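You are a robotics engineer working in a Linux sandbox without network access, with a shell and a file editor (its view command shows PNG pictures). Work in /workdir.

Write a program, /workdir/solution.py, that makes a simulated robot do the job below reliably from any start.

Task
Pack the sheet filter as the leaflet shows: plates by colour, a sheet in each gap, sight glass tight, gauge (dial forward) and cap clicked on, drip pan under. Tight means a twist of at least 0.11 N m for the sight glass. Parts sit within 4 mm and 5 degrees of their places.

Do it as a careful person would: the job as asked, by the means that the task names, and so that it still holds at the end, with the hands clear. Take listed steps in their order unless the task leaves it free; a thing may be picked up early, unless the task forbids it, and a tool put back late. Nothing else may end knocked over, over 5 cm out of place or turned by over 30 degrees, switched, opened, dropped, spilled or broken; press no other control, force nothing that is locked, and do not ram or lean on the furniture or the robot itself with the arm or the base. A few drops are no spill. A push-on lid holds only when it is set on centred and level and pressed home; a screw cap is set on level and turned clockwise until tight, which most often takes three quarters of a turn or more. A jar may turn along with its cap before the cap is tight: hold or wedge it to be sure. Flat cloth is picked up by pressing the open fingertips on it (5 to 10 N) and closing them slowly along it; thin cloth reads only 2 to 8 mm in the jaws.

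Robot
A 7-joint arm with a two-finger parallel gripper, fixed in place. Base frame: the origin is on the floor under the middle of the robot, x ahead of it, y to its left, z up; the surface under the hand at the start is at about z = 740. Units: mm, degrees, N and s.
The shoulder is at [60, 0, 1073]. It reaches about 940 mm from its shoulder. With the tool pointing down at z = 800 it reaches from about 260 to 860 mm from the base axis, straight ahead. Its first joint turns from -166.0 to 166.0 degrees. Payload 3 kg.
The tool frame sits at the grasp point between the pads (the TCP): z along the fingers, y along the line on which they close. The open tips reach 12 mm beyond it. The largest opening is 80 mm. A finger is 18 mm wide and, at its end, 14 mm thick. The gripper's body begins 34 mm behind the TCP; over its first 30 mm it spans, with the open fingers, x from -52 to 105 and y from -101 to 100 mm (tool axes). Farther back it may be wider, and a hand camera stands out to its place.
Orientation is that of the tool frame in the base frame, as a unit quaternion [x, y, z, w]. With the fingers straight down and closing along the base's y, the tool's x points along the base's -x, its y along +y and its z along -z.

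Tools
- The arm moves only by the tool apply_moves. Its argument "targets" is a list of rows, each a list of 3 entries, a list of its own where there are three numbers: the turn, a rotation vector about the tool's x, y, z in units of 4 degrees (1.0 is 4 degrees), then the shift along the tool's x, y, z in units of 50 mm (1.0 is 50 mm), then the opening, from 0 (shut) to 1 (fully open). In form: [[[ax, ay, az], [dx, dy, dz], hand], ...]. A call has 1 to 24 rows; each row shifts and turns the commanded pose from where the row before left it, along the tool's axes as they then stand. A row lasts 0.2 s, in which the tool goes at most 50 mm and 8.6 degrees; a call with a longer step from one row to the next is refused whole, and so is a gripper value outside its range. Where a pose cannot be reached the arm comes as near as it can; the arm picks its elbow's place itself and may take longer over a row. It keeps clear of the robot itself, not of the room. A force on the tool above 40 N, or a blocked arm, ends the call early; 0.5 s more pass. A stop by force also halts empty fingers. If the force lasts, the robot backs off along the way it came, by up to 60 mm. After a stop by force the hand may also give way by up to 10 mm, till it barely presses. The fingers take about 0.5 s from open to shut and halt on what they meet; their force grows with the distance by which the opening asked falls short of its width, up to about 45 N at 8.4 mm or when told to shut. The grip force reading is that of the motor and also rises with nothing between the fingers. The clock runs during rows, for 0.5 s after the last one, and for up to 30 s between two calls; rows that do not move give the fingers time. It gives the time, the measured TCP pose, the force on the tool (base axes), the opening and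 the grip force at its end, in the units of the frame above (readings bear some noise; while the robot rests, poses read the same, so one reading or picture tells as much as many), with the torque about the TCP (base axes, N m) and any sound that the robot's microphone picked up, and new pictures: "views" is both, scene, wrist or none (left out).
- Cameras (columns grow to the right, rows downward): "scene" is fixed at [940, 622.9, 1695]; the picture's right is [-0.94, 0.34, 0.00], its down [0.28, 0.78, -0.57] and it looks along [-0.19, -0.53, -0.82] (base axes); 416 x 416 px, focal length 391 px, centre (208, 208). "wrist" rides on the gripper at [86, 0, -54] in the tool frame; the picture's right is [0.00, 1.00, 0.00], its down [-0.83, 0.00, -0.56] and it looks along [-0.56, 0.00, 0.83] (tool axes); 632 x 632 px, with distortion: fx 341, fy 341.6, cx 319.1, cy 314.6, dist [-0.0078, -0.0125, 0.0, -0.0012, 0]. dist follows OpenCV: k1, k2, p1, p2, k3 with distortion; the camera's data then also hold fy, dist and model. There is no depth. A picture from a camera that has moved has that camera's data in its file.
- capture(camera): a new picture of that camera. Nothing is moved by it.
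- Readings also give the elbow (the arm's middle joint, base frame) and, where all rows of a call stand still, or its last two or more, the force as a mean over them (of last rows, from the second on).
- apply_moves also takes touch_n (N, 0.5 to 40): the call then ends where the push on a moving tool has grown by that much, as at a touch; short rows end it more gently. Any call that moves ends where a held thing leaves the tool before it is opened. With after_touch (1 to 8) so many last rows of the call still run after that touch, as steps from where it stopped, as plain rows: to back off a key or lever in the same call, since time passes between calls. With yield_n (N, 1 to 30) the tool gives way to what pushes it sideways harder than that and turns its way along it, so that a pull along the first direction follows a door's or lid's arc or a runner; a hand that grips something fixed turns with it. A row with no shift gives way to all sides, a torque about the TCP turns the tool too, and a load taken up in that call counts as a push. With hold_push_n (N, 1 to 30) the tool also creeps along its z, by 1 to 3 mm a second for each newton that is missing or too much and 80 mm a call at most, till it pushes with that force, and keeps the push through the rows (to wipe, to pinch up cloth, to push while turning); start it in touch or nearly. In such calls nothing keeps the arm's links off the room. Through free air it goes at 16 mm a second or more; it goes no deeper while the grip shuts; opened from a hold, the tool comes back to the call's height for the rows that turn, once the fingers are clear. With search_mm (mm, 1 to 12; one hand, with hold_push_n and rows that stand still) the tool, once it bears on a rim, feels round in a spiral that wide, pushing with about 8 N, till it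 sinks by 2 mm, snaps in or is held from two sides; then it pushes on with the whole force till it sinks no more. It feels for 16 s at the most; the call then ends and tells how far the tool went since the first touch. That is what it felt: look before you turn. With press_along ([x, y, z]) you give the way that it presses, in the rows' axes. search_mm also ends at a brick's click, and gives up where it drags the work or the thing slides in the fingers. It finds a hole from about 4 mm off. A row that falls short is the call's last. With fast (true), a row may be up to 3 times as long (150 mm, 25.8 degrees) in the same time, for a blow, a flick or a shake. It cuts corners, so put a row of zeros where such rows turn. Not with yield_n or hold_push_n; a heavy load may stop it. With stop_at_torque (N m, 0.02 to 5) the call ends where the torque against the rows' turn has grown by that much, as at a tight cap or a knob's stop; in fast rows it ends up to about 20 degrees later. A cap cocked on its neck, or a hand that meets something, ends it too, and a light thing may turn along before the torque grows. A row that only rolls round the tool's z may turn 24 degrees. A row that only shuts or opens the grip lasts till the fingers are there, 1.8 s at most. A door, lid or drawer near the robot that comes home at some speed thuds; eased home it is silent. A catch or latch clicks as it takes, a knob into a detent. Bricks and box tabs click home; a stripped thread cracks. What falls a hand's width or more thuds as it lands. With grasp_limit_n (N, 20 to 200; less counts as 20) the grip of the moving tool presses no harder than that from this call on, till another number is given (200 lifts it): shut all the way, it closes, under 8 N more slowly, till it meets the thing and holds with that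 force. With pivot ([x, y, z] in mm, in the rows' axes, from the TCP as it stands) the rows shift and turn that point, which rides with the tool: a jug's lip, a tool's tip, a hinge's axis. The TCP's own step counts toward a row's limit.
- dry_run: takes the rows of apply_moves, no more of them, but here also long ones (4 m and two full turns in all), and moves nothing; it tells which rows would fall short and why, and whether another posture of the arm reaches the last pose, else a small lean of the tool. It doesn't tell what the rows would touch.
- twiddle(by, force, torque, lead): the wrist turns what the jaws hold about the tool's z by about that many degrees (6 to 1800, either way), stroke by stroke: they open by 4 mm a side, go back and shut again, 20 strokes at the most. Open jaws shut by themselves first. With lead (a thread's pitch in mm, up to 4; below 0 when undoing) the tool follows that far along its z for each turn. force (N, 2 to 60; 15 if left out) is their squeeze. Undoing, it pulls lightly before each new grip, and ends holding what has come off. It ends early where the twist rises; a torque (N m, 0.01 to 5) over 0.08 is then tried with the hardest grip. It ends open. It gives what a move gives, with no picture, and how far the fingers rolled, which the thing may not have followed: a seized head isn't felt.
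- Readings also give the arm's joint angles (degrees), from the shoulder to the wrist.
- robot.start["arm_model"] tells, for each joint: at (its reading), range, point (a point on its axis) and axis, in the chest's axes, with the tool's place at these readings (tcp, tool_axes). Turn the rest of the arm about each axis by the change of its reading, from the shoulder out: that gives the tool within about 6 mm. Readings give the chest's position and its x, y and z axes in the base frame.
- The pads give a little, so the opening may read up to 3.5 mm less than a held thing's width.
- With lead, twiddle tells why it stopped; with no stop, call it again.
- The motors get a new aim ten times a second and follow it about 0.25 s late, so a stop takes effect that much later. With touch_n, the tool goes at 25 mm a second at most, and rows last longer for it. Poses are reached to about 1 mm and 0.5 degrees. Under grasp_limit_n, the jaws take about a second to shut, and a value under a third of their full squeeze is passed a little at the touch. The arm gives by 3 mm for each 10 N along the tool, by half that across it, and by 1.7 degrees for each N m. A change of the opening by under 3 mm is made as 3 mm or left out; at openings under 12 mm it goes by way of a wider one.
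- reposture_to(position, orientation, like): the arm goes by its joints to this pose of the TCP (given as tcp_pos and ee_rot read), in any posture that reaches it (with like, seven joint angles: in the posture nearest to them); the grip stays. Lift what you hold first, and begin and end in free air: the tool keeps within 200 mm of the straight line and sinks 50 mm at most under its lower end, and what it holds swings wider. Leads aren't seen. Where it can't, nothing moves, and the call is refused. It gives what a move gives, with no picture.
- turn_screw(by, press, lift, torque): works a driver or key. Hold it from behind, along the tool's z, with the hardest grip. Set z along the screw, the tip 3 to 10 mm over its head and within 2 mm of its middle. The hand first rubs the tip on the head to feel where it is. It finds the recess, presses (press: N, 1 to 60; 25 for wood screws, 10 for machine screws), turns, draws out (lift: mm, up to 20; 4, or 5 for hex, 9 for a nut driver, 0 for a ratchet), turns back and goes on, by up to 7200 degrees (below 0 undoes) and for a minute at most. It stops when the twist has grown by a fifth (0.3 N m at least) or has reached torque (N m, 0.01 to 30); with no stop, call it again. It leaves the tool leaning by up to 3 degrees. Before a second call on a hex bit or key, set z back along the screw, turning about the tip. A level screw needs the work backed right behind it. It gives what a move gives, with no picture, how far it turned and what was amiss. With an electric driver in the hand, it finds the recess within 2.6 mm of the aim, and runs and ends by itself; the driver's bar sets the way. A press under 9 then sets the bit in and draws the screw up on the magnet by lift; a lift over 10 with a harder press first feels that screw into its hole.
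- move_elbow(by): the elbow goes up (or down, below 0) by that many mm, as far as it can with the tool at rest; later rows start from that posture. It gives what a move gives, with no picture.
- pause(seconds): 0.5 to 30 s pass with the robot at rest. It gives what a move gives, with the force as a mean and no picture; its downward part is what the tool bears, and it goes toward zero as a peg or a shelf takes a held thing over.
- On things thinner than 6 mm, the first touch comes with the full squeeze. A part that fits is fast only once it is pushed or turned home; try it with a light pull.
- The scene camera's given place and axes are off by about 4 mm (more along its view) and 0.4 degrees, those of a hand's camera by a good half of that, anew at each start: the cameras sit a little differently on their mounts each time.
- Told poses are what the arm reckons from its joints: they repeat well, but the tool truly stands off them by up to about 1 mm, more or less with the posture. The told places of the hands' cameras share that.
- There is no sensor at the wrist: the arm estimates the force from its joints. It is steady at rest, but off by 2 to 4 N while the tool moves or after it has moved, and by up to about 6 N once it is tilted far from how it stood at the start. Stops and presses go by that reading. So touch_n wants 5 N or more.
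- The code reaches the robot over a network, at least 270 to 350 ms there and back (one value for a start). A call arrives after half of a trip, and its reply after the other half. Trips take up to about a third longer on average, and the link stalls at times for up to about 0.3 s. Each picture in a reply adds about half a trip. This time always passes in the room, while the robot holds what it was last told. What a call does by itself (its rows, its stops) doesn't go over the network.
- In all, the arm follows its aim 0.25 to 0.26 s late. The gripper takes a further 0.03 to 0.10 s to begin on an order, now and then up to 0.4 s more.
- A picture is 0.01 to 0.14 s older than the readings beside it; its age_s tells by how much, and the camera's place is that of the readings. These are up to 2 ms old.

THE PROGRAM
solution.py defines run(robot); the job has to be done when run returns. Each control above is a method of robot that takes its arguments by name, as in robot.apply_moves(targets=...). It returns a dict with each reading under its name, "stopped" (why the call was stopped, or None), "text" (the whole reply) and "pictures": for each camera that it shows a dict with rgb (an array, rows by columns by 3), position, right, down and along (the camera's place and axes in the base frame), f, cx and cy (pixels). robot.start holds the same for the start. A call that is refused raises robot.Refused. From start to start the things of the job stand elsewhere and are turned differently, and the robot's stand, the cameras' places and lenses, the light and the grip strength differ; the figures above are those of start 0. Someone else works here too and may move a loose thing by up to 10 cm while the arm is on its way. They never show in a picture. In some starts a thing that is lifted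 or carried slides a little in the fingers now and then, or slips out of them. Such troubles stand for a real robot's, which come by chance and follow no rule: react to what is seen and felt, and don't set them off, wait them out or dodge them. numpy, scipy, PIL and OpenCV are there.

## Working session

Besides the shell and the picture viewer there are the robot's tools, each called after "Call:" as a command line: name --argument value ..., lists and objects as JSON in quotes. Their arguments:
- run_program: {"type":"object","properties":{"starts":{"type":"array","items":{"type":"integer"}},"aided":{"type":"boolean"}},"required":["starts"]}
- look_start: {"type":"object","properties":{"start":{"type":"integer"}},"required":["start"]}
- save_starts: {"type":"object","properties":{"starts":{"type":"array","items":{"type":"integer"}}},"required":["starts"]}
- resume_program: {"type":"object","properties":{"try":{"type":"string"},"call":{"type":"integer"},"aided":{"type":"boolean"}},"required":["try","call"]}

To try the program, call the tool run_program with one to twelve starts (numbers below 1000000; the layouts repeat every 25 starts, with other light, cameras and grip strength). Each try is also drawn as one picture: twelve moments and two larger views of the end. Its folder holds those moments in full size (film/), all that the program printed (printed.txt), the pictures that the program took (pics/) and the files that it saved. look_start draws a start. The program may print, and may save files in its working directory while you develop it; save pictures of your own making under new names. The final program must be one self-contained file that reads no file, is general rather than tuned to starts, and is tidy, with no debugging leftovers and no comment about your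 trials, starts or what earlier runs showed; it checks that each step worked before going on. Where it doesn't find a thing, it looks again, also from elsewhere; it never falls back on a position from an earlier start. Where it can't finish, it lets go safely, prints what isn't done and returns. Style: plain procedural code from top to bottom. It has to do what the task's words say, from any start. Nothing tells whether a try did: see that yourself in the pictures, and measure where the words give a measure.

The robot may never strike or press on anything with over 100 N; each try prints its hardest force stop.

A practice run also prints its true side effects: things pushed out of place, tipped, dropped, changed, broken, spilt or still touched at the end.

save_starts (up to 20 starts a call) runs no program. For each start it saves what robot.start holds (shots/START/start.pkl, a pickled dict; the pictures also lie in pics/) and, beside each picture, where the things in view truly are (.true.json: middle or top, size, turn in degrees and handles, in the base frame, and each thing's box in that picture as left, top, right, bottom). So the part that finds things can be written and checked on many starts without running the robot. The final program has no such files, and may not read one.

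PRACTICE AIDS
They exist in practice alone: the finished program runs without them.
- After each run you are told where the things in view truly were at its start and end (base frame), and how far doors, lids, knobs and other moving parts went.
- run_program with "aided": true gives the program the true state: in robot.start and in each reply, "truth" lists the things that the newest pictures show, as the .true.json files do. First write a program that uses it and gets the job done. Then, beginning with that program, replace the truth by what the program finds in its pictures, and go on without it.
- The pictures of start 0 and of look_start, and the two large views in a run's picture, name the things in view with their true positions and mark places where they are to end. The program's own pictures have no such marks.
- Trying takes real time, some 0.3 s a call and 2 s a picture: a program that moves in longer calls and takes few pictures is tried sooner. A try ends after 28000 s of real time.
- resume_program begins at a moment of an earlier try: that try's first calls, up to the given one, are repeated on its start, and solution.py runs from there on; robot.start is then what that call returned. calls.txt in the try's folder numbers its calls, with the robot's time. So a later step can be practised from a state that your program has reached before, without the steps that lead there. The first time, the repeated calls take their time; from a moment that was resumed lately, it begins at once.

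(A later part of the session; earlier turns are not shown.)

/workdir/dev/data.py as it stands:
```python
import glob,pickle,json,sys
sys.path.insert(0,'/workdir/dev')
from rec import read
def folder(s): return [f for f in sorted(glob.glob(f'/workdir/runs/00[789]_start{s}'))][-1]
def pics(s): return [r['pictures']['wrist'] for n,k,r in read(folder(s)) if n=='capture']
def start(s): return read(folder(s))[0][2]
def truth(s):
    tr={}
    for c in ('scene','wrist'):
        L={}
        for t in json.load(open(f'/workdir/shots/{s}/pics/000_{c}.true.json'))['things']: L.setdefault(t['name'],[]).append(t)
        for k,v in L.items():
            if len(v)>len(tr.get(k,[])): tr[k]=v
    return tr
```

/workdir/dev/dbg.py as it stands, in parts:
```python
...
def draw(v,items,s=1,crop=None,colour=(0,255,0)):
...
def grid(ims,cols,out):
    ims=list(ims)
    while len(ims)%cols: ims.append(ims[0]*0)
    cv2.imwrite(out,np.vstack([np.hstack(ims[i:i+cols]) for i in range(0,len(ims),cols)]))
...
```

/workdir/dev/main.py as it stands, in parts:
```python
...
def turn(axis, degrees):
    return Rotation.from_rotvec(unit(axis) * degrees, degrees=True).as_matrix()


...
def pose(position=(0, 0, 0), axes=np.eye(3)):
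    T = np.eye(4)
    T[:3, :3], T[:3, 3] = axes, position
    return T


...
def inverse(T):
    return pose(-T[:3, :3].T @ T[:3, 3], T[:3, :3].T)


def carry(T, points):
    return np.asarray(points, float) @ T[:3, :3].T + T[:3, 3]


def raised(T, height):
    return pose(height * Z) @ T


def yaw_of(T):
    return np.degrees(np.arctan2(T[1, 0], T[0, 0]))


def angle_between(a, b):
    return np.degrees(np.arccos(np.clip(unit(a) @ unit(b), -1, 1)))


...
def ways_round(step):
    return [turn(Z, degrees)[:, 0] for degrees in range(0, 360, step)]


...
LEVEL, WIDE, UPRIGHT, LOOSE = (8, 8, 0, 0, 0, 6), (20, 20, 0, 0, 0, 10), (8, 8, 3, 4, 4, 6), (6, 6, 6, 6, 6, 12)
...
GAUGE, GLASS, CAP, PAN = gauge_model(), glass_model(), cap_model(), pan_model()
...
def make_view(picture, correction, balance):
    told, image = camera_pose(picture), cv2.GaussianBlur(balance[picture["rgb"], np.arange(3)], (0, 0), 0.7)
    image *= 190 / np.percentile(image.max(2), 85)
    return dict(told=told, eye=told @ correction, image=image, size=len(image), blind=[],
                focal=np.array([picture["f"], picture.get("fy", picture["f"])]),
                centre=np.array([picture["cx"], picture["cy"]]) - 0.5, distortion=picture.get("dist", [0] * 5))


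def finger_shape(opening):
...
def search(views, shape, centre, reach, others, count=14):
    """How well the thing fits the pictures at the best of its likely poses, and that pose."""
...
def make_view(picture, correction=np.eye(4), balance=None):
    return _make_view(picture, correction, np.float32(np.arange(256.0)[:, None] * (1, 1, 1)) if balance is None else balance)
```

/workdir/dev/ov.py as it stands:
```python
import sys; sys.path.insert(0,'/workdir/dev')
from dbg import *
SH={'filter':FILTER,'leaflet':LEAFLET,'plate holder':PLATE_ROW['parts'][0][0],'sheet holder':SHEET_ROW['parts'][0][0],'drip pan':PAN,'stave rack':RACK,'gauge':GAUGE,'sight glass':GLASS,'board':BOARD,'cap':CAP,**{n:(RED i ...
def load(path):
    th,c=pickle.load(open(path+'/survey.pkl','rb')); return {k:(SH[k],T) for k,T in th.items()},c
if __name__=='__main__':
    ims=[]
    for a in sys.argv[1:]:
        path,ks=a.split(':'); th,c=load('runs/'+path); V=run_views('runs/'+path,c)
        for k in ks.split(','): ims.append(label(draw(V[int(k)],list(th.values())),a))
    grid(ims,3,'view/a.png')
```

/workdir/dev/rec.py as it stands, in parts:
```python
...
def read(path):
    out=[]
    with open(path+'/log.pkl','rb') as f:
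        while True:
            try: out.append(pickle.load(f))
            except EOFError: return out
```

View /workdir/view/a.png

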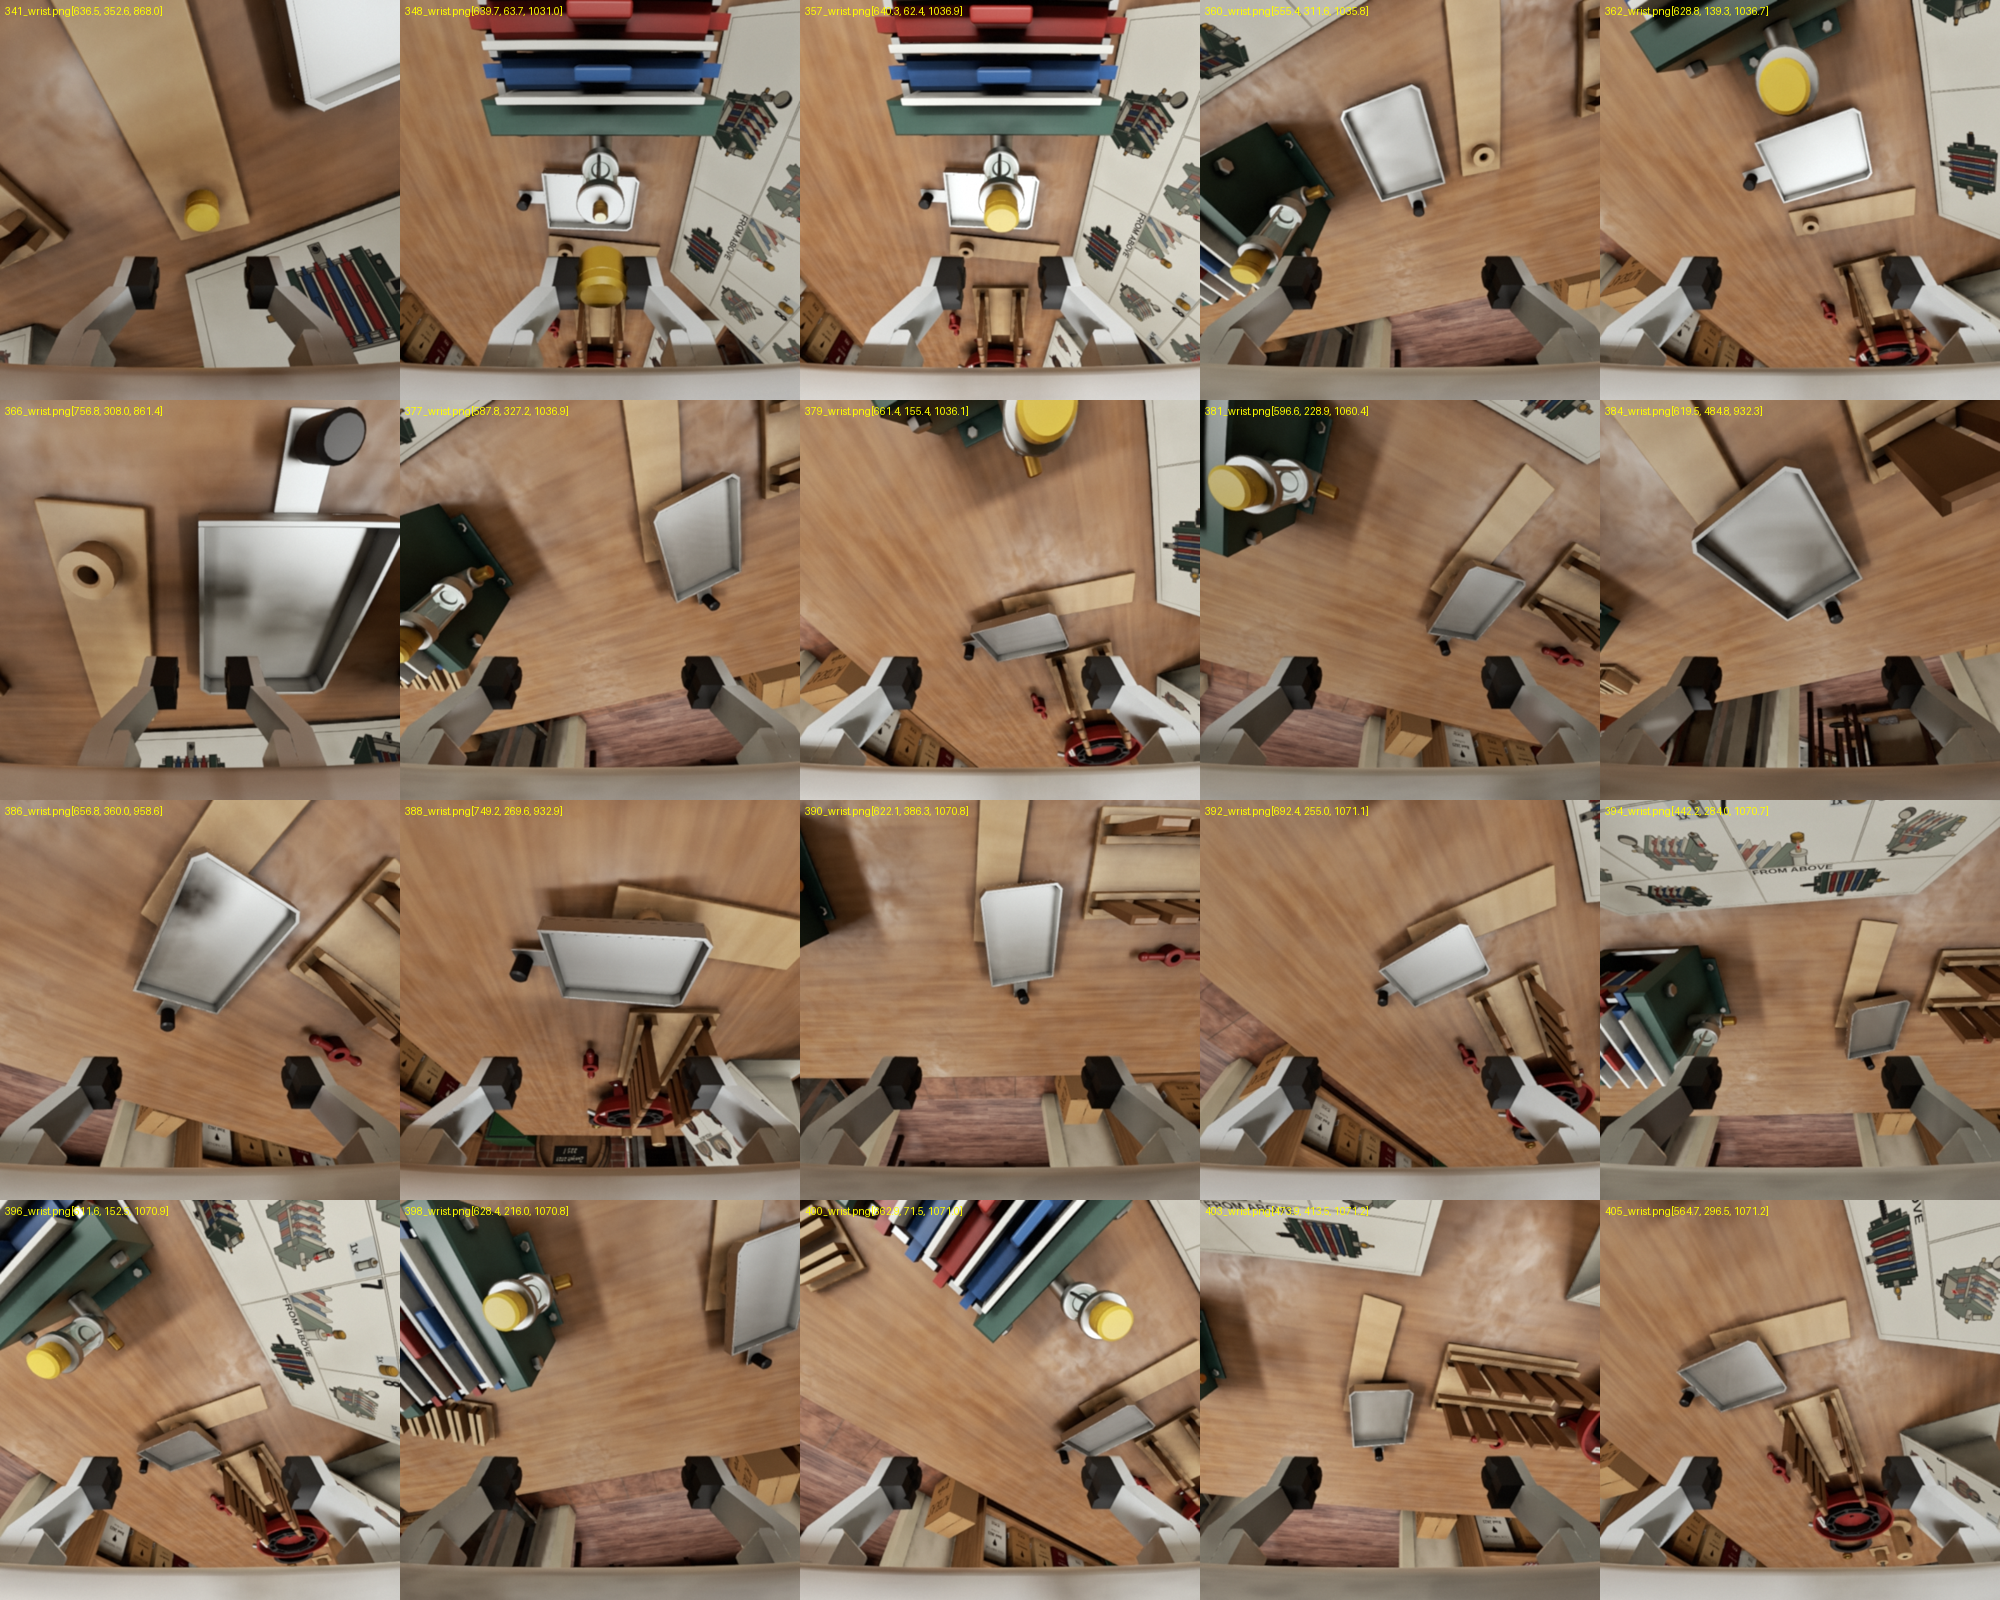

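```bash
cd /workdir; cat dev/devsol.py; cat dev/ed.py; cat dev/kv.py; ls dev dev/src; cat dev/src/*dev*.py 2>/dev/null | head -80; cat dev/build.sh
```

```text
import sys; sys.path.insert(0,'/workdir/dev')
from wrap import *
def run(robot): go(robot,seed=False)
p='/workdir/dev/src/'
import glob
def sub(a,b):
    hits=[f for f in glob.glob(p+'*.py') if a in open(f).read()]; assert len(hits)==1,(a,hits)
    s=open(hits[0]).read(); assert s.count(a)==1,(a,s.count(a)); open(hits[0],'w').write(s.replace(a,b))
def func(name,new):
    """replace a whole top-level function"""
    import re
    for f in glob.glob(p+'*.py'):
        s=open(f).read(); m=re.search(r'^def '+name+r'\(.*?(?=\n\n\n|\n\n# ---|\Z)',s,re.S|re.M)
        if m: open(f,'w').write(s[:m.start()]+new.strip('\n')+('\n' if m.end()==len(s) else '')+s[m.end():]); return
    raise KeyError(name)
"""kv.py run [idx,...]: list or draw kept fits"""
import sys; sys.path.insert(0,'/workdir/dev')
from ov import *
def kept(path):
    out=[]
    with open(path+'/kept.pkl','rb') as f:
        while True:
            try: out.append(pickle.load(f))
            except EOFError: return out
def getall(run):
    path='/workdir/runs/'+run; th,c=load(path); V=run_views(path,c); L=read(path)
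    # call number ignoring refusals
    n=0; num={}
    for i,(nm,k,r) in enumerate(L):
        if i and not isinstance(r,str): n+=1
        num[i]=n
    for v in V: v['n']=num[v['call']]
    K=kept(path)
    return [(tag,max((v for v in V if v['n']<=n),key=lambda v:v['n']),name,poses,{k:(SH[k],T) for k,T in t.items()}) for tag,n,name,poses,t in K],V
if __name__=='__main__':
    K,V=getall(sys.argv[1])
    if len(sys.argv)==2: print(' | '.join(f"{i}:{k[0][0]} {k[2].replace(' plate','').replace('sheet ','s')} [{k[1]['n']}]" for i,k in enumerate(K)))
    else:
        ims=[label(draw(K[i][1],[(SH[K[i][2]],K[i][3][0])]),f"{i} {K[i][0]} {K[i][2]}") for i in map(int,sys.argv[2].split(','))]
        grid(ims,min(3,len(ims)),'/workdir/view/a.png')
dev:
__pycache__
armov.py
ba.py
build.sh
capflip.py
cast.py
cast2.py
data.py
dbg.py
devsol.py
dragx.py
e1.py
e2.py
e3.py
ed.py
elbow.py
final.py
final_out.py
final_v1.py
final_v2.py
fix.pkl
found.pkl
fr.py
frames.pkl
frames2.pkl
geo.py
gt.pkl
harness.py
hv.py
inhand.py
inhand2.py
kin.py
kin.sh
kv.py
leaferr.py
lf.py
lg.sh
lib.py
m1.py
m2.py
m3.py
m4.py
main.py
mont.py
opt.py
ov.py
panfit.py
panfit2.py
panmap.py
pfit.py
rec.py
shots.py
slips.py
sm.py
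src
st.py
st2.pkl
surveys
sv.py
t.py
t1.py
t2.py
t3.py
t4.py
t5.py
t6.py
top.py
tr.py
unused.py
vis.py
why.py
wrap.py

dev/src:
a_geometry.py
b_shapes.py
c_arm.py
d_motion.py
e_pictures.py
f_fitting.py
g_search.py
h_survey.py
i_grips.py
j_handling.py
k_steps.py
z_dev.py


def note(job, name, rating, T):  # DEV
    if T is not None:
        F = job["things"]["filter"][1] if "filter" in job["things"] and name != "filter" else np.eye(4)
        L = inverse(F) @ T
        log(job, f"{name} {rating:.2f} {L[:3, 3].round(1)} yaw {yaw_of(L):.1f} tilt {angle_between(L[:3, 2], Z):.1f}")
    else:
        log(job, name + " none")


def log(job, *text):
    print(*text, file=job["robot"].txt, flush=True)


def keep(job, tag, view, name, *poses):
    import pickle
    with open("kept.pkl", "ab") as f:
        pickle.dump((tag, job["robot"].n, name, poses, {k: v[1] for k, v in job["things"].items()}), f)


_make_view = make_view


def make_view(picture, correction=np.eye(4), balance=None):
    return _make_view(picture, correction, np.float32(np.arange(256.0)[:, None] * (1, 1, 1)) if balance is None else balance)
#!/bin/bash
cd /workdir/dev; cat src/*.py > main.py
```

```bash
cd /workdir; grep -n "def log" -B3 -A45 dev/main.py | head -120; grep -n "^def run" -A50 dev/main.py; cat dev/ov.py | head -60
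```

```text
1811-        log(job, name + " none")
1812-
1813-
1814:def log(job, *text):
1815-    print(*text, file=job["robot"].txt, flush=True)
1816-
1817-
1818-def keep(job, tag, view, name, *poses):
1819-    import pickle
1820-    with open("kept.pkl", "ab") as f:
1821-        pickle.dump((tag, job["robot"].n, name, poses, {k: v[1] for k, v in job["things"].items()}), f)
1822-
1823-
1824-_make_view = make_view
1825-
1826-
1827-def make_view(picture, correction=np.eye(4), balance=None):
1828-    return _make_view(picture, correction, np.float32(np.arange(256.0)[:, None] * (1, 1, 1)) if balance is None else balance)
1782:def run(robot):
1783-    start = robot.start
1784-    job = dict(robot=robot, reply=start, arm=make_arm(start), things={}, homes={}, floor=TABLE + 265, held=None,
1785-               hand=1.0, clicked=False, hindered=[], correction=np.eye(4), left=list(PLACES))
1786-    rest = job["aim"] = tool_pose(job)
1787-    job["mount"] = inverse(rest) @ camera_pose(start["pictures"]["wrist"])
1788-    job["balance"] = white_balance(start["pictures"]["wrist"])
1789-    try:
1790-        insist(job, survey)
1791-        while job["left"]:
1792-            insist(job, fit_part, job["left"][0])
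1793-            job["left"].pop(0)
1794-        print("The filter is packed.")
1795-    except (Trouble, robot.Refused) as trouble:
1796-        print(f"Stopped: {trouble}. Not done: {', '.join(job['left'])}.")
1797-    try:
1798-        if job["held"]:
1799-            let_go(job)
1800-        insist(job, travel, raised(rest, 60))
1801-    except (Trouble, robot.Refused) as trouble:
1802-        print(f"The hand stays where it is: {trouble}.")
1803-
1804-
1805-def note(job, name, rating, T):  # DEV
1806-    if T is not None:
1807-        F = job["things"]["filter"][1] if "filter" in job["things"] and name != "filter" else np.eye(4)
1808-        L = inverse(F) @ T
1809-        log(job, f"{name} {rating:.2f} {L[:3, 3].round(1)} yaw {yaw_of(L):.1f} tilt {angle_between(L[:3, 2], Z):.1f}")
1810-    else:
1811-        log(job, name + " none")
1812-
1813-
1814-def log(job, *text):
1815-    print(*text, file=job["robot"].txt, flush=True)
1816-
1817-
1818-def keep(job, tag, view, name, *poses):
1819-    import pickle
1820-    with open("kept.pkl", "ab") as f:
1821-        pickle.dump((tag, job["robot"].n, name, poses, {k: v[1] for k, v in job["things"].items()}), f)
1822-
1823-
1824-_make_view = make_view
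1825-
1826-
1827-def make_view(picture, correction=np.eye(4), balance=None):
1828-    return _make_view(picture, correction, np.float32(np.arange(256.0)[:, None] * (1, 1, 1)) if balance is None else balance)
import sys; sys.path.insert(0,'/workdir/dev')
from dbg import *
SH={'filter':FILTER,'leaflet':LEAFLET,'plate holder':PLATE_ROW['parts'][0][0],'sheet holder':SHEET_ROW['parts'][0][0],'drip pan':PAN,'stave rack':RACK,'gauge':GAUGE,'sight glass':GLASS,'board':BOARD,'cap':CAP,**{n:(RED if 'red' in n else BLUE) for n in PLATES},**{n:SHEET for n in SHEETS}}
def load(path):
    th,c=pickle.load(open(path+'/survey.pkl','rb')); return {k:(SH[k],T) for k,T in th.items()},c
if __name__=='__main__':
    ims=[]
    for a in sys.argv[1:]:
        path,ks=a.split(':'); th,c=load('runs/'+path); V=run_views('runs/'+path,c)
        for k in ks.split(','): ims.append(label(draw(V[int(k)],list(th.values())),a))
    grid(ims,3,'view/a.png')
```

```bash
cd /workdir; cat dev/wrap.py; cat dev/dbg.py | head -60; cat dev/rec.py; grep -n "def locate" -A22 dev/main.py; grep -n "^def find(" -A24 dev/main.py; ls runs | grep -E "_start(15|40|65|90|1015|1040|1065|1090|1115|1165)$" | tr '\n' ' '
```

```text
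"""dev wrapper: cached surveys, resuming"""
import sys,os,glob,pickle,time; sys.path.insert(0,'/workdir/dev')
import main
from rec import Rec,read
real=main.survey; real_fit=main.fit_part
def go(robot,seed=True,resume=None,first=None,extra=None):
    t=time.time(); rec=Rec(robot)
    def survey(job):
        s=os.getcwd().split('start')[-1].split('_')[0]; f=f'/workdir/dev/surveys/{s}.pkl'
        if resume:
            import ov,kv
            path='/workdir/runs/'+resume[0]; th=[k for k in kv.kept(path) if k[1]<=resume[1]][-1][4]
            job['correction']=pickle.load(open(path+'/survey.pkl','rb'))[1]; job['things']={k:(ov.SH[k],T) for k,T in th.items()}; job['floor']=740
            job['reply']=[r for n,k,r in read(path) if not isinstance(r,str) and 'joint angles' in r and r['t']<=robot.start['t']][-1]
            job['aim']=main.tool_pose(job); job['hand']=main.width(job)/80
        elif seed and os.path.exists(f):
            import ov
            th,job['correction']=pickle.load(open(f,'rb')); job['things']={k:(ov.SH[k],T) for k,T in th.items()}; job['floor']=740
        else: real(job)
        for g in ([] if resume else [f])+['survey.pkl']: pickle.dump(({k:v[1] for k,v in job['things'].items()},job['correction']),open(g,'wb'))
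        for n in main.PLATES+main.SHEETS: job['homes'].setdefault(n,job['things'][n][1])
        if extra: extra(job)
    state=dict(on=first is None)
    def fit_part(job,name):
        state['on']|=name==first
        if state['on']: real_fit(job,name)
    if resume:
        rec.start=read('/workdir/runs/'+resume[0])[0][2]; rec.f=open('log.pkl','wb'); pickle.dump(('start',{},rec.start),rec.f)
    main.survey=survey; main.fit_part=fit_part
    main.run(rec); import resource; print(round(time.time()-t),"s",resource.getrusage(0).ru_maxrss//1024,"MB")
def faults(plan,last=None):
    """practice only: lets go of a thing after lifting it. plan: name -> list of (height, lean degrees)"""
    TH=main.take_hold
    def take_hold(job,name,grip):
        TH(job,name,grip)
        if plan.get(name):
            h,*more=plan[name].pop(0); main.slide(job,main.raised(job['aim'],h),20)
            if more: more[0](job)
            main.log(job,'FAULT',name,h); main.set_opening(job,grip['thickness']+8); main.set_opening(job,0)
    main.take_hold=take_hold
    global real_fit
    F=real_fit
    def fit(job,name):
        F(job,name)
        if name==last: raise main.Trouble('practice ends')
    real_fit=fit
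def topple(x,y,yaw,axis,deg,height):
    def act(job):
        h=job['held']; S=h['shape']
        if 'cap' in h['name']: main.slide(job,main.raised(job['aim'],20))
        T=main.on_filter(job,x,y,height,yaw)@main.pose(axes=main.turn(axis,deg))@main.pose(-S['middle'])
        best=min([(main.rate_paths(job,[[main.carrying(job,T@main.flat(0,0,0,a))]],30)[0,0],a) for a in ((0,180) if 'cap' not in h['name'] else range(0,360,30))])
        main.travel(job,main.carrying(job,T@main.flat(0,0,0,best[1])))
    return act
def tip_cap(deg,height):
    def act(job):
        h=job['held']; S=h['shape']; main.slide(job,main.raised(job['aim'],20))
        c=[main.on_filter(job,x,y,height,yaw)@main.pose(axes=main.turn(main.X,deg))@main.flat(0,0,0,a)@main.pose(-S['middle'])
           for x,y in ((170,-170),(230,-170),(260,-120),(100,-190)) for yaw in range(0,360,45) for a in range(0,360,30)]
        cost=main.rate_paths(job,[[main.carrying(job,T)] for T in c],30,need=5)[:,0]
        main.travel(job,main.carrying(job,c[cost.argmin()]))
    return act
import sys; sys.path.insert(0,'/workdir/dev')
from main import *
from data import *
def views_of(s,corr=np.eye(4)):
    st=start(s); tool=pose(st['tcp_pos'],Rotation.from_quat(st['ee_rot']).as_matrix()); mount=inverse(tool)@make_view(st['pictures']['wrist'])['told']
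    out=[]
    for p in pics(s):
        v=make_view(p,corr); v['tool']=v['told']@inverse(mount); v['blind']=[(finger_shape(80),v['tool'])]; v['rgb']=p['rgb']; out.append(v)
    return out
def draw(v,items,s=1,crop=None,colour=(0,255,0)):
    im=v['rgb'] if 'rgb' in v else np.clip(v['image'],0,255).astype(np.uint8)
    im=cv2.resize(np.ascontiguousarray(im[:,:,::-1]),None,fx=s,fy=s,interpolation=cv2.INTER_CUBIC); al=[]
    for it in items:
        P,_=outline(v,*it,[i for i in items if i is not it]); uv=project(v,P); al.append(uv)
        for u in (uv+.5)*s-.5: cv2.circle(im,tuple((u*16).astype(int)),12 if s>1.5 else 6,colour,-1,cv2.LINE_AA,4)
    if crop is not None:
        c=((project(v,np.array(crop[0],float))+.5)*s).astype(int); h=crop[1]//2
        im=cv2.getRectSubPix(im,(2*h,2*h),(float(c[0]),float(c[1])))
    return im
def grid(ims,cols,out):
    ims=list(ims)
    while len(ims)%cols: ims.append(ims[0]*0)
    cv2.imwrite(out,np.vstack([np.hstack(ims[i:i+cols]) for i in range(0,len(ims),cols)]))
def label(im,t): cv2.putText(im,str(t),(3,16),0,.55,(0,255,255),2); return im
def run_views(path,corr=np.eye(4)):
    L=read(path); st=L[0][2]; tool=pose(st['tcp_pos'],Rotation.from_quat(st['ee_rot']).as_matrix()); mount=inverse(tool)@make_view(st['pictures']['wrist'])['told']
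    out=[]; w=80
    for i,(n,k,r) in enumerate(L):
        if isinstance(r,dict) and 'grip_width' in r: w=r['grip_width']
        if n=='capture' and k['camera']=='wrist':
            p=r['pictures']['wrist']; v=make_view(p,corr); v['tool']=v['told']@inverse(mount); v['blind']=[(finger_shape(w),v['tool'])]; v['rgb']=p['rgb']; v['call']=i; out.append(v)
    return out
def fake_job(st,things):
    class R: txt=sys.stdout; n=0
    job=dict(robot=R,reply=st,arm=make_arm(st),things=dict(things),homes={},left=["gauge","sight glass","cap","drip pan"],floor=TABLE,held=None,hindered=[],clicked=False,hand=1.0,correction=np.eye(4))
    job["aim"]=tool_pose(job); job["mount"]=inverse(job["aim"])@make_view(st["pictures"]["wrist"])["told"]; return job
import pickle,time
class Rec:
    def __init__(s,robot):
        s.r=robot; s.start=robot.start; s.Refused=robot.Refused; s.n=0; s.f=open('log.pkl','wb'); pickle.dump(('start',{},robot.start),s.f); s.t0=time.time(); s.txt=open('log.txt','w')
    def __getattr__(s,name):
        def call(**kw):
            try: r=getattr(s.r,name)(**kw)
            except s.Refused as e:
                print('   refused',name,e,file=s.txt,flush=True); pickle.dump((name,kw,str(e)),s.f); raise
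            s.n+=1; pickle.dump((name,kw,r),s.f); s.f.flush()
            if name!='capture':
                extra=[l for l in r['text'].split('\n') if not l.startswith(('t:','tcp_pos','ee_rot','ft_force','wrist_torque','grip_width','grasp_force','joint a','elbow','chest','joints allow'))]
                print(f"  [{s.n}] {r.get('t')} {name[:5]} n{len(kw.get('targets',[]))}",{k:v for k,v in kw.items() if k not in('targets','position','orientation','like')} or '',r.get('tcp_pos'),'F',r.get('ft_force'),'w',r.get('grip_width'),r.get('grasp_force'),'q',[round(x) for x in r.get('joint angles',[])],*extra,file=s.txt,flush=True)
            else: print(f"  [{s.n}] capture {kw['camera']}",file=s.txt,flush=True)
            return r
        return call
def read(path):
    out=[]
    with open(path+'/log.pkl','rb') as f:
        while True:
            try: out.append(pickle.load(f))
            except EOFError: return out
1282:def locate(job, name):
1283-    """Looks at a thing from two sides. If it isn't where it was, searches for it and looks at it again."""
1284-    square_up(job, name)
1285-    shape = job["things"][name][0]
1286-    set_opening(job, 80)
1287-    distances = 3 * shape["radius"] * np.array([1, 1.25, 1.6]) + 60 * (shape["radius"] < 70)
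1288-    for searched in (False, True):
1289-        centre = middle_of(job, name)
1290-        views = look_round(job, centre, distances, (-45, 45), name=name)
1291-        if confirm(job, name, views, shape["play"], 0.55, shape["doubts"]) or searched:
1292-            break
1293-        find(job, name, shape, views + [look_at(job, centre, (330, 400), pitch=80)], centre, 150)
1294-    if shape is GAUGE:
1295-        find_dial(job, views)
1296-    square_up(job, name)
1297-
1298-
1299-def come_in(job, name, tool, aside):
1300-    """Feels the way down to a tool pose from a little above it. The pose counts as hindered unless it is reached."""
1301-    job["hindered"].append(tool)
1302-    slide(job, way_out(job, tool, 30, aside))
1303-    if aside and feel_to(job, way_out(job, tool, 17, aside)) > 2.5 or feel_to(job, tool) > 2.5:
1304-        raise Trouble(f"something is in the fingers' way to the {name}")
1024:def find(job, name, shape, views, centre, reach):
1025-    """Searches the pictures for a thing. If it isn't in them, looks again from elsewhere and searches more widely."""
1026-    others, close = others_than(job, name), (230, 280, 350, 430, 480)
1027-    rating, T = search(views, shape, centre, reach, others)
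1028-    for attempt in range(3):
1029-        note(job, name, rating, T)
1030-        if rating > 0.33:
1031-            break
1032-        if attempt == 0:
1033-            fresh = look_round(job, centre if rating < 0.15 else carry(T, shape["middle"]), close, (-60, 0, 60), 75)
1034-        else:
1035-            reach += 150
1036-            fresh = [view for way in ways_round(120) for view in look_round(
1037-                job, centre + 0.4 * reach * turn(Z, 60 * attempt) @ way, close[2:], (-30, 30))]
1038-        rating, T = best_of([(rating, T), search(fresh, shape, centre, reach, others, 20)])
1039-    if rating < 0.25:
1040-        raise Trouble(f"the {name} is not to be seen")
1041-    job["things"][name] = shape, T
1042-
1043-
1044-def find_row(job, row, names, views, centre):
1045-    """Finds a holder with its flat things."""
1046-    find(job, names[0], row, views, centre, 450)
1047-    T = job["things"][names[0]][1]
1048-    for name, (shape, place) in zip(names, row["parts"]):
009_start15 026_start40 051_start1090 053_start1115 057_start1165 
```

```bash
cd /workdir; cat > /tmp/g2.py <<'E'
import sys,json,glob,time,pickle; sys.path.insert(0,'/workdir/dev')
from ov import *
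from PIL import Image
np.set_printoptions(suppress=True,precision=1,linewidth=200)
d='/workdir/runs/058_start115/pics/'
st=read('/workdir/runs/057_start1165')[0][2]
tool=pose(st['tcp_pos'],Rotation.from_quat(st['ee_rot']).as_matrix()); mount=inverse(tool)@make_view(st['pictures']['wrist'])['told']
def V(n):
    p=json.load(open(d+f'{n}_wrist.json')); p['rgb']=np.array(Image.open(d+f'{n}_wrist.png').convert('RGB'))
    v=make_view(p); v['tool']=v['told']@inverse(mount); v['blind']=[(finger_shape(80),v['tool'])]; v['rgb']=p['rgb']; return v
th,c=load('/workdir/runs/057_start1165')
others=[th[k] for k in ('filter','board','leaflet','stave rack') if k in th]
def tipped(way,deg):
    T=pose(axes=turn(way,deg)); return raised(T,-carry(T,PAN['corners'])[:,2].min()),360
TIP=PAN|dict(rests=[tipped(w,deg) for w in ways_round(60) for deg in (9,18)]+[(pose(30*Z),360)],play=UPRIGHT,doubts=[])
if __name__=='__main__':
  ims=[]
  for ns in ((377,379,381),(384,386,388),(403,405),(360,362)):
    views=[V(n) for n in ns]
    t=time.time(); r,T=search(views,PAN,np.array([700,330,740.]),150,others); t1=time.time()
    r2,T2=search(views,TIP,T[:3,3],50,others); t2=time.time()
    print(ns,f"{r:.2f}",carry(T,PAN['middle']),f"{yaw_of(T):.1f} {t1-t:.1f}s | {r2:.2f}",carry(T2,PAN['middle']),f"{yaw_of(T2):.1f} tilt {angle_between(T2[:3,2],Z):.1f} low {carry(T2,PAN['corners'])[:,2].min():.1f} {t2-t1:.1f}s")
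    ims+=[draw(views[0],[(PAN,T)]),draw(views[0],[(PAN,T2)]),draw(views[1],[(PAN,T2)])]
  grid(ims[:9],3,'/workdir/view/a.png')
E
python3 /tmp/g2.py
```

```text
(377, 379, 381) 0.32 [744.7 413.1 754.1] 88.6 2.6s | 0.59 [748.6 411.7 766.6] 93.3 tilt 12.2 low 737.9 6.1s
(384, 386, 388) 0.27 [751.8 409.4 754.1] 97.2 2.6s | 0.70 [748.9 411.9 766.8] 93.4 tilt 12.4 low 737.9 6.0s
(403, 405) 0.36 [744.3 411.9 754.1] 91.3 1.6s | 0.64 [748.7 411.7 766.7] 93.4 tilt 12.2 low 738.0 3.9s
(360, 362) 0.70 [677.6 260.8 754.1] 87.1 1.7s | 0.74 [678.3 261.  752.3] 87.2 tilt 0.4 low 737.8 3.9s
```

View /workdir/view/a.png

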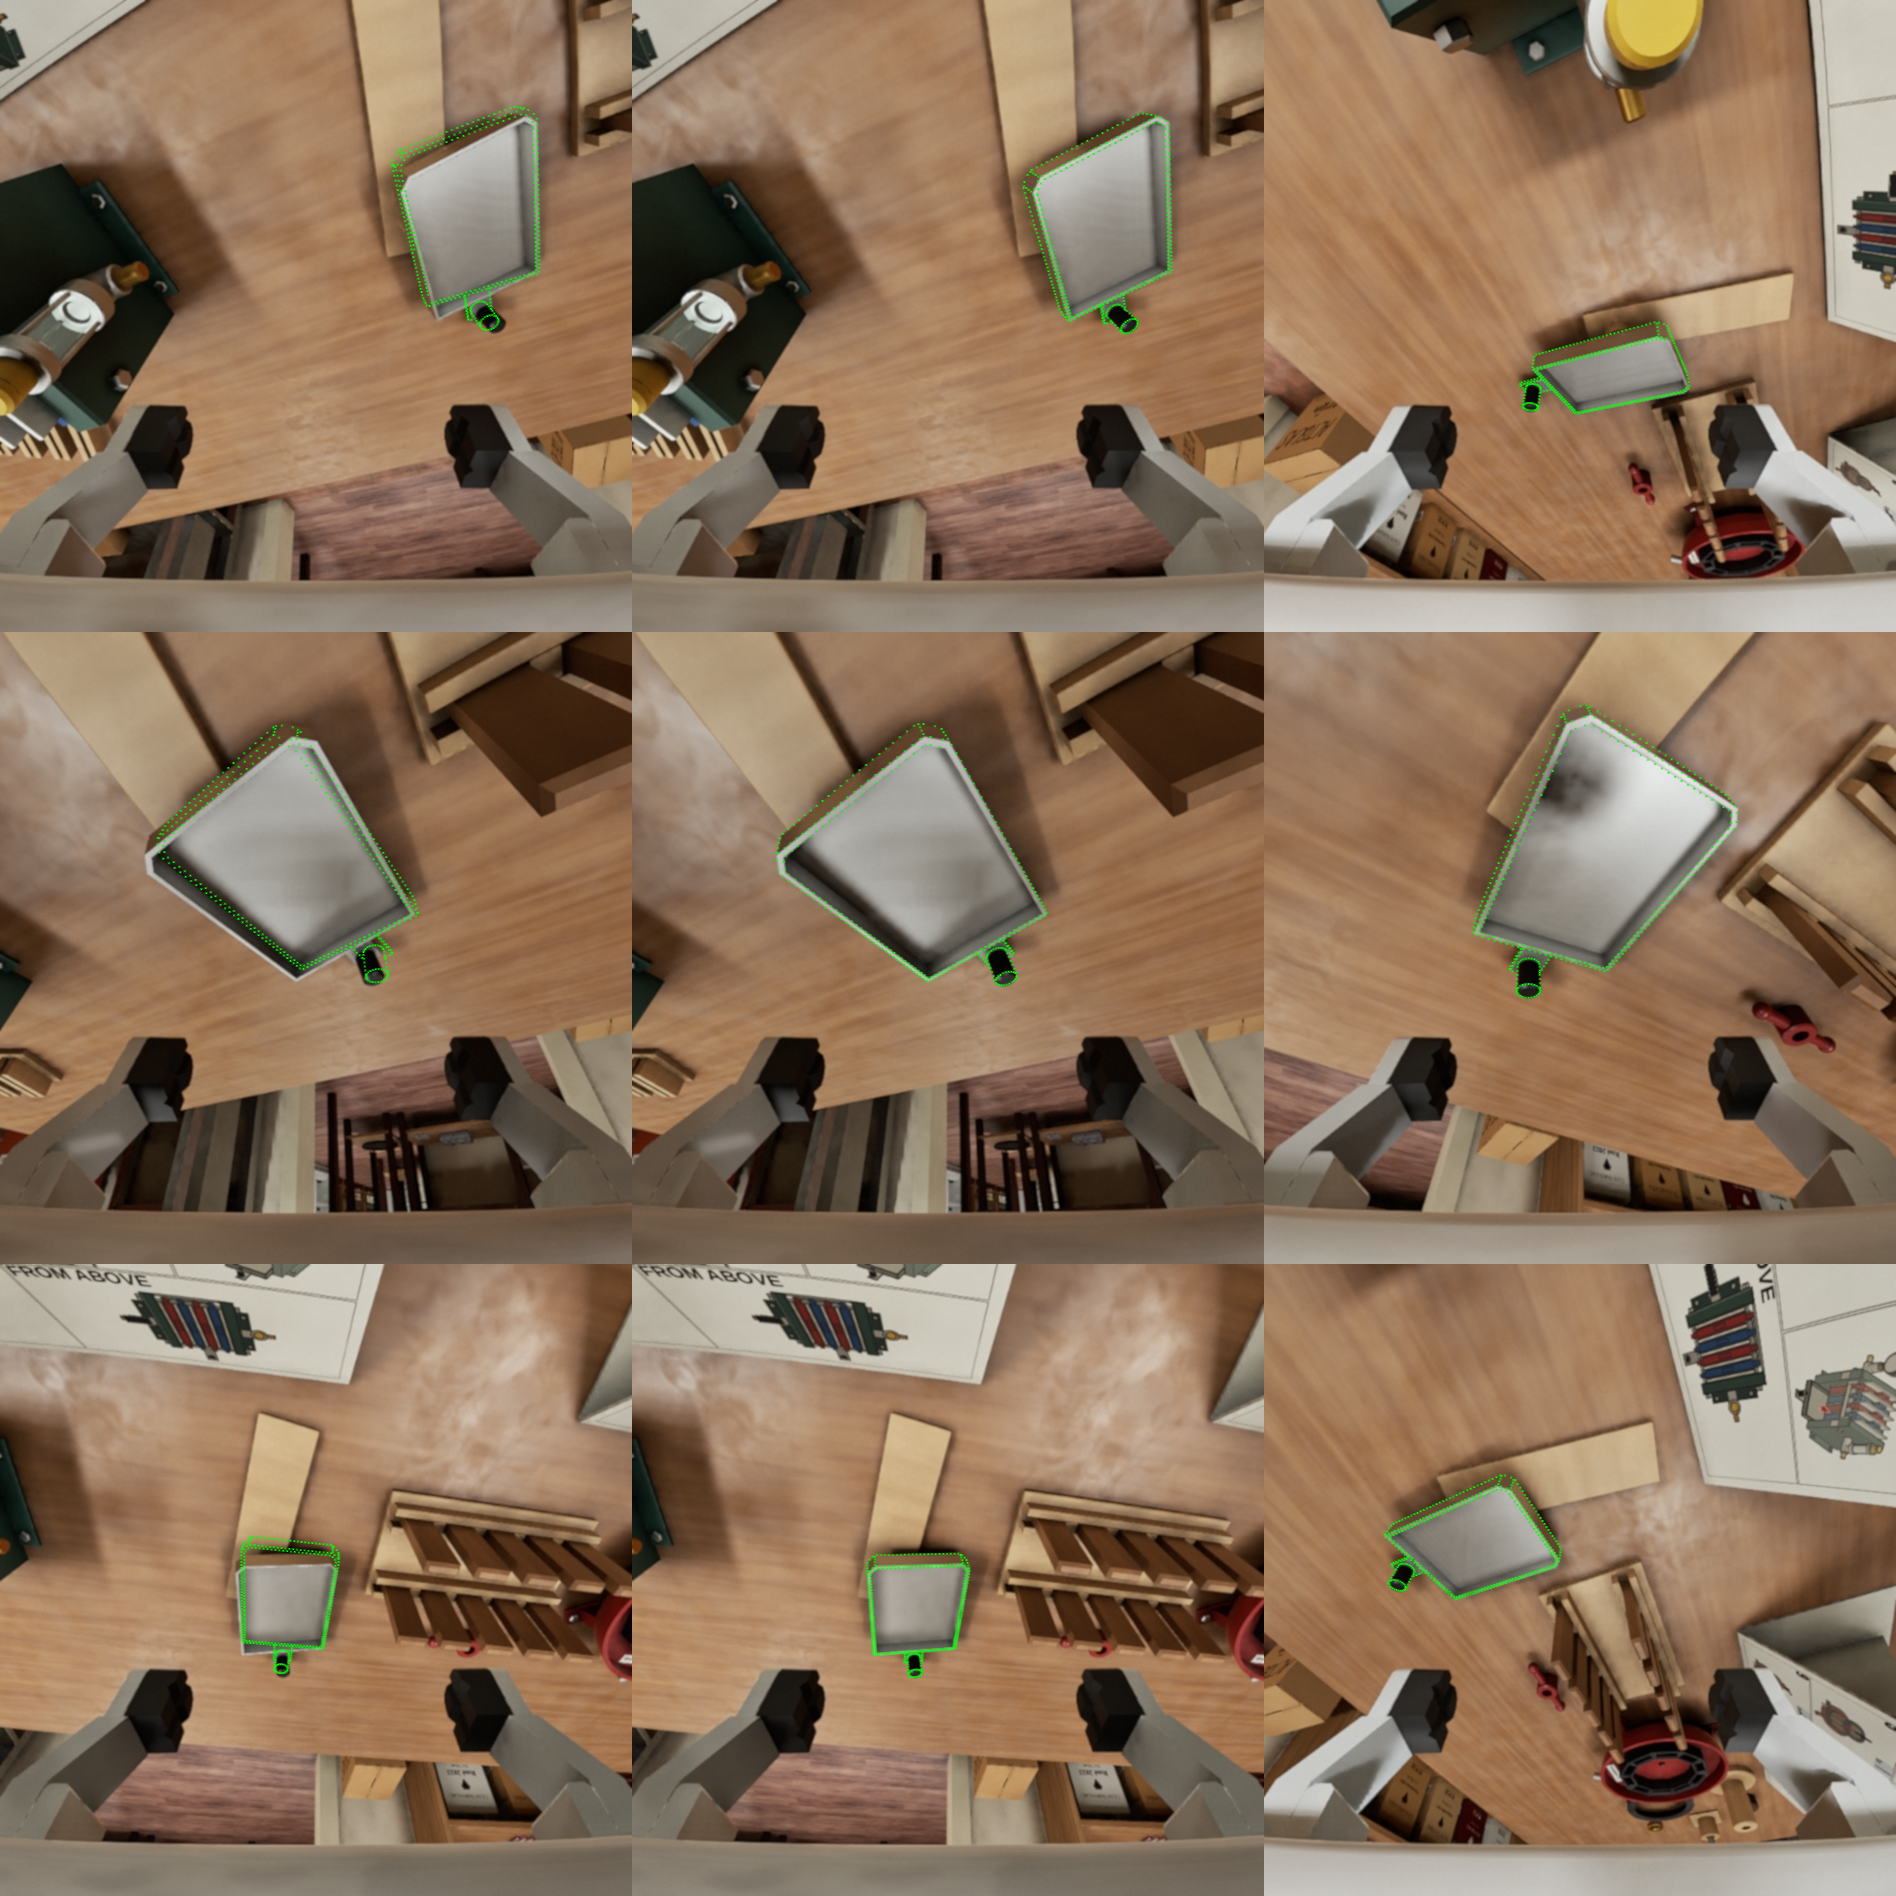

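```bash
cd /workdir; grep -n "def slide_pan_under" -A32 dev/src/k_steps.py; grep -n "^def search" -A14 dev/src/g_search.py; grep -n "A model's" -A5 dev/src/b_shapes.py; grep -n "shape is PAN\|is not PAN" dev/src/*.py
```

```text
180:def slide_pan_under(job):
181-    """Sets the pan down in front of the filter and moves it in, changing the hold as often as the room demands."""
182-    name, slack, reason = "drip pan", 1, "the drip pan doesn't go under"
183-    locate(job, name)
184-    for _ in range(30):
185-        travelled = (inverse(on_filter(job, 0, 0, 0)) @ job["things"][name][1])[1, 3]
186-        try:
187-            if not pan_on_its_way(job):
188-                fetch_pan(job)
189-                continue
190-            if travelled > PAN_HOME - min(slack, 3):
191-                return
192-            grip, end = plan_stroke(job, travelled)
193-            log(job, f"stroke {travelled:.0f} to {end:.0f} grip {grip['pose'][:3, 3].round()} lean {grip['lean']} o{grip['opening']}")
194-            make_stroke(job, grip, end)
195-            slack += 0.4 * (end > PAN_HOME - 1)
196-            if confirm(job, name, [take_picture(job)], (4, 4, 0, 0, 0, 3), 0.55, PAN["doubts"]):
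197-                continue
198-        except Trouble as trouble:
199-            log(job, "TROUBLE", trouble)
200-            reason, slack = str(trouble), slack + 0.4
201-            if job["held"]:
202-                release(job)
203-            let_go(job)
204-        locate(job, name)
205-    raise Trouble(reason)
206-
207-
208-def fit_part(job, name):
209-    """One step of the leaflet."""
210-    goal = on_filter(job, *PLACES[name])
211-    if name in PLATES + SHEETS:
212-        bring(job, name, goal, slot_in, most_lean=40)
164:def search(views, shape, centre, reach, others, count=14):
165-    """How well the thing fits the pictures at the best of its likely poses, and that pose."""
166-    found = [fit(views, shape, T, others) for T in propose(views, shape, centre, reach, others, count)]
167-    hops = np.clip(shape["radius"] / 16, 2.5, 9) * np.array(ways_round(30))
168-    for doubts, ring in ((shape["doubts"], []), ([], hops[::2]), ([], hops[1::2])):
169-        rating, T = best_of(found)
170-        if rating > 0.1:
171-            guesses = [T @ doubt for doubt in doubts] + [pose(turn(Z, yaw_of(T)) @ hop) @ T for hop in ring]
172-            found += [fit(views, shape, guess, others) for guess in guesses]
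173-    return best_of(found)
51:# A model's "rests" are the ways in which it may lie, each with the range of yaws that differ. Its "play" is how
52-# far a fit may shift and turn it, and "doubts" are poses, in its own axes, that a fit may confuse. "lift" is how far
53-# it is lifted clear, "sag" how much lower it may hang if it slides in the fingers, "stands" how it may be set down
54-# meanwhile, and "pads" where the fingers may press on it.
55-LEVEL, WIDE, UPRIGHT, LOOSE = (8, 8, 0, 0, 0, 6), (20, 20, 0, 0, 0, 10), (8, 8, 3, 4, 4, 6), (6, 6, 6, 6, 6, 12)
56-
dev/src/i_grips.py:75:    if shape is PAN:
dev/src/i_grips.py:143:    if shape is not PAN:
```

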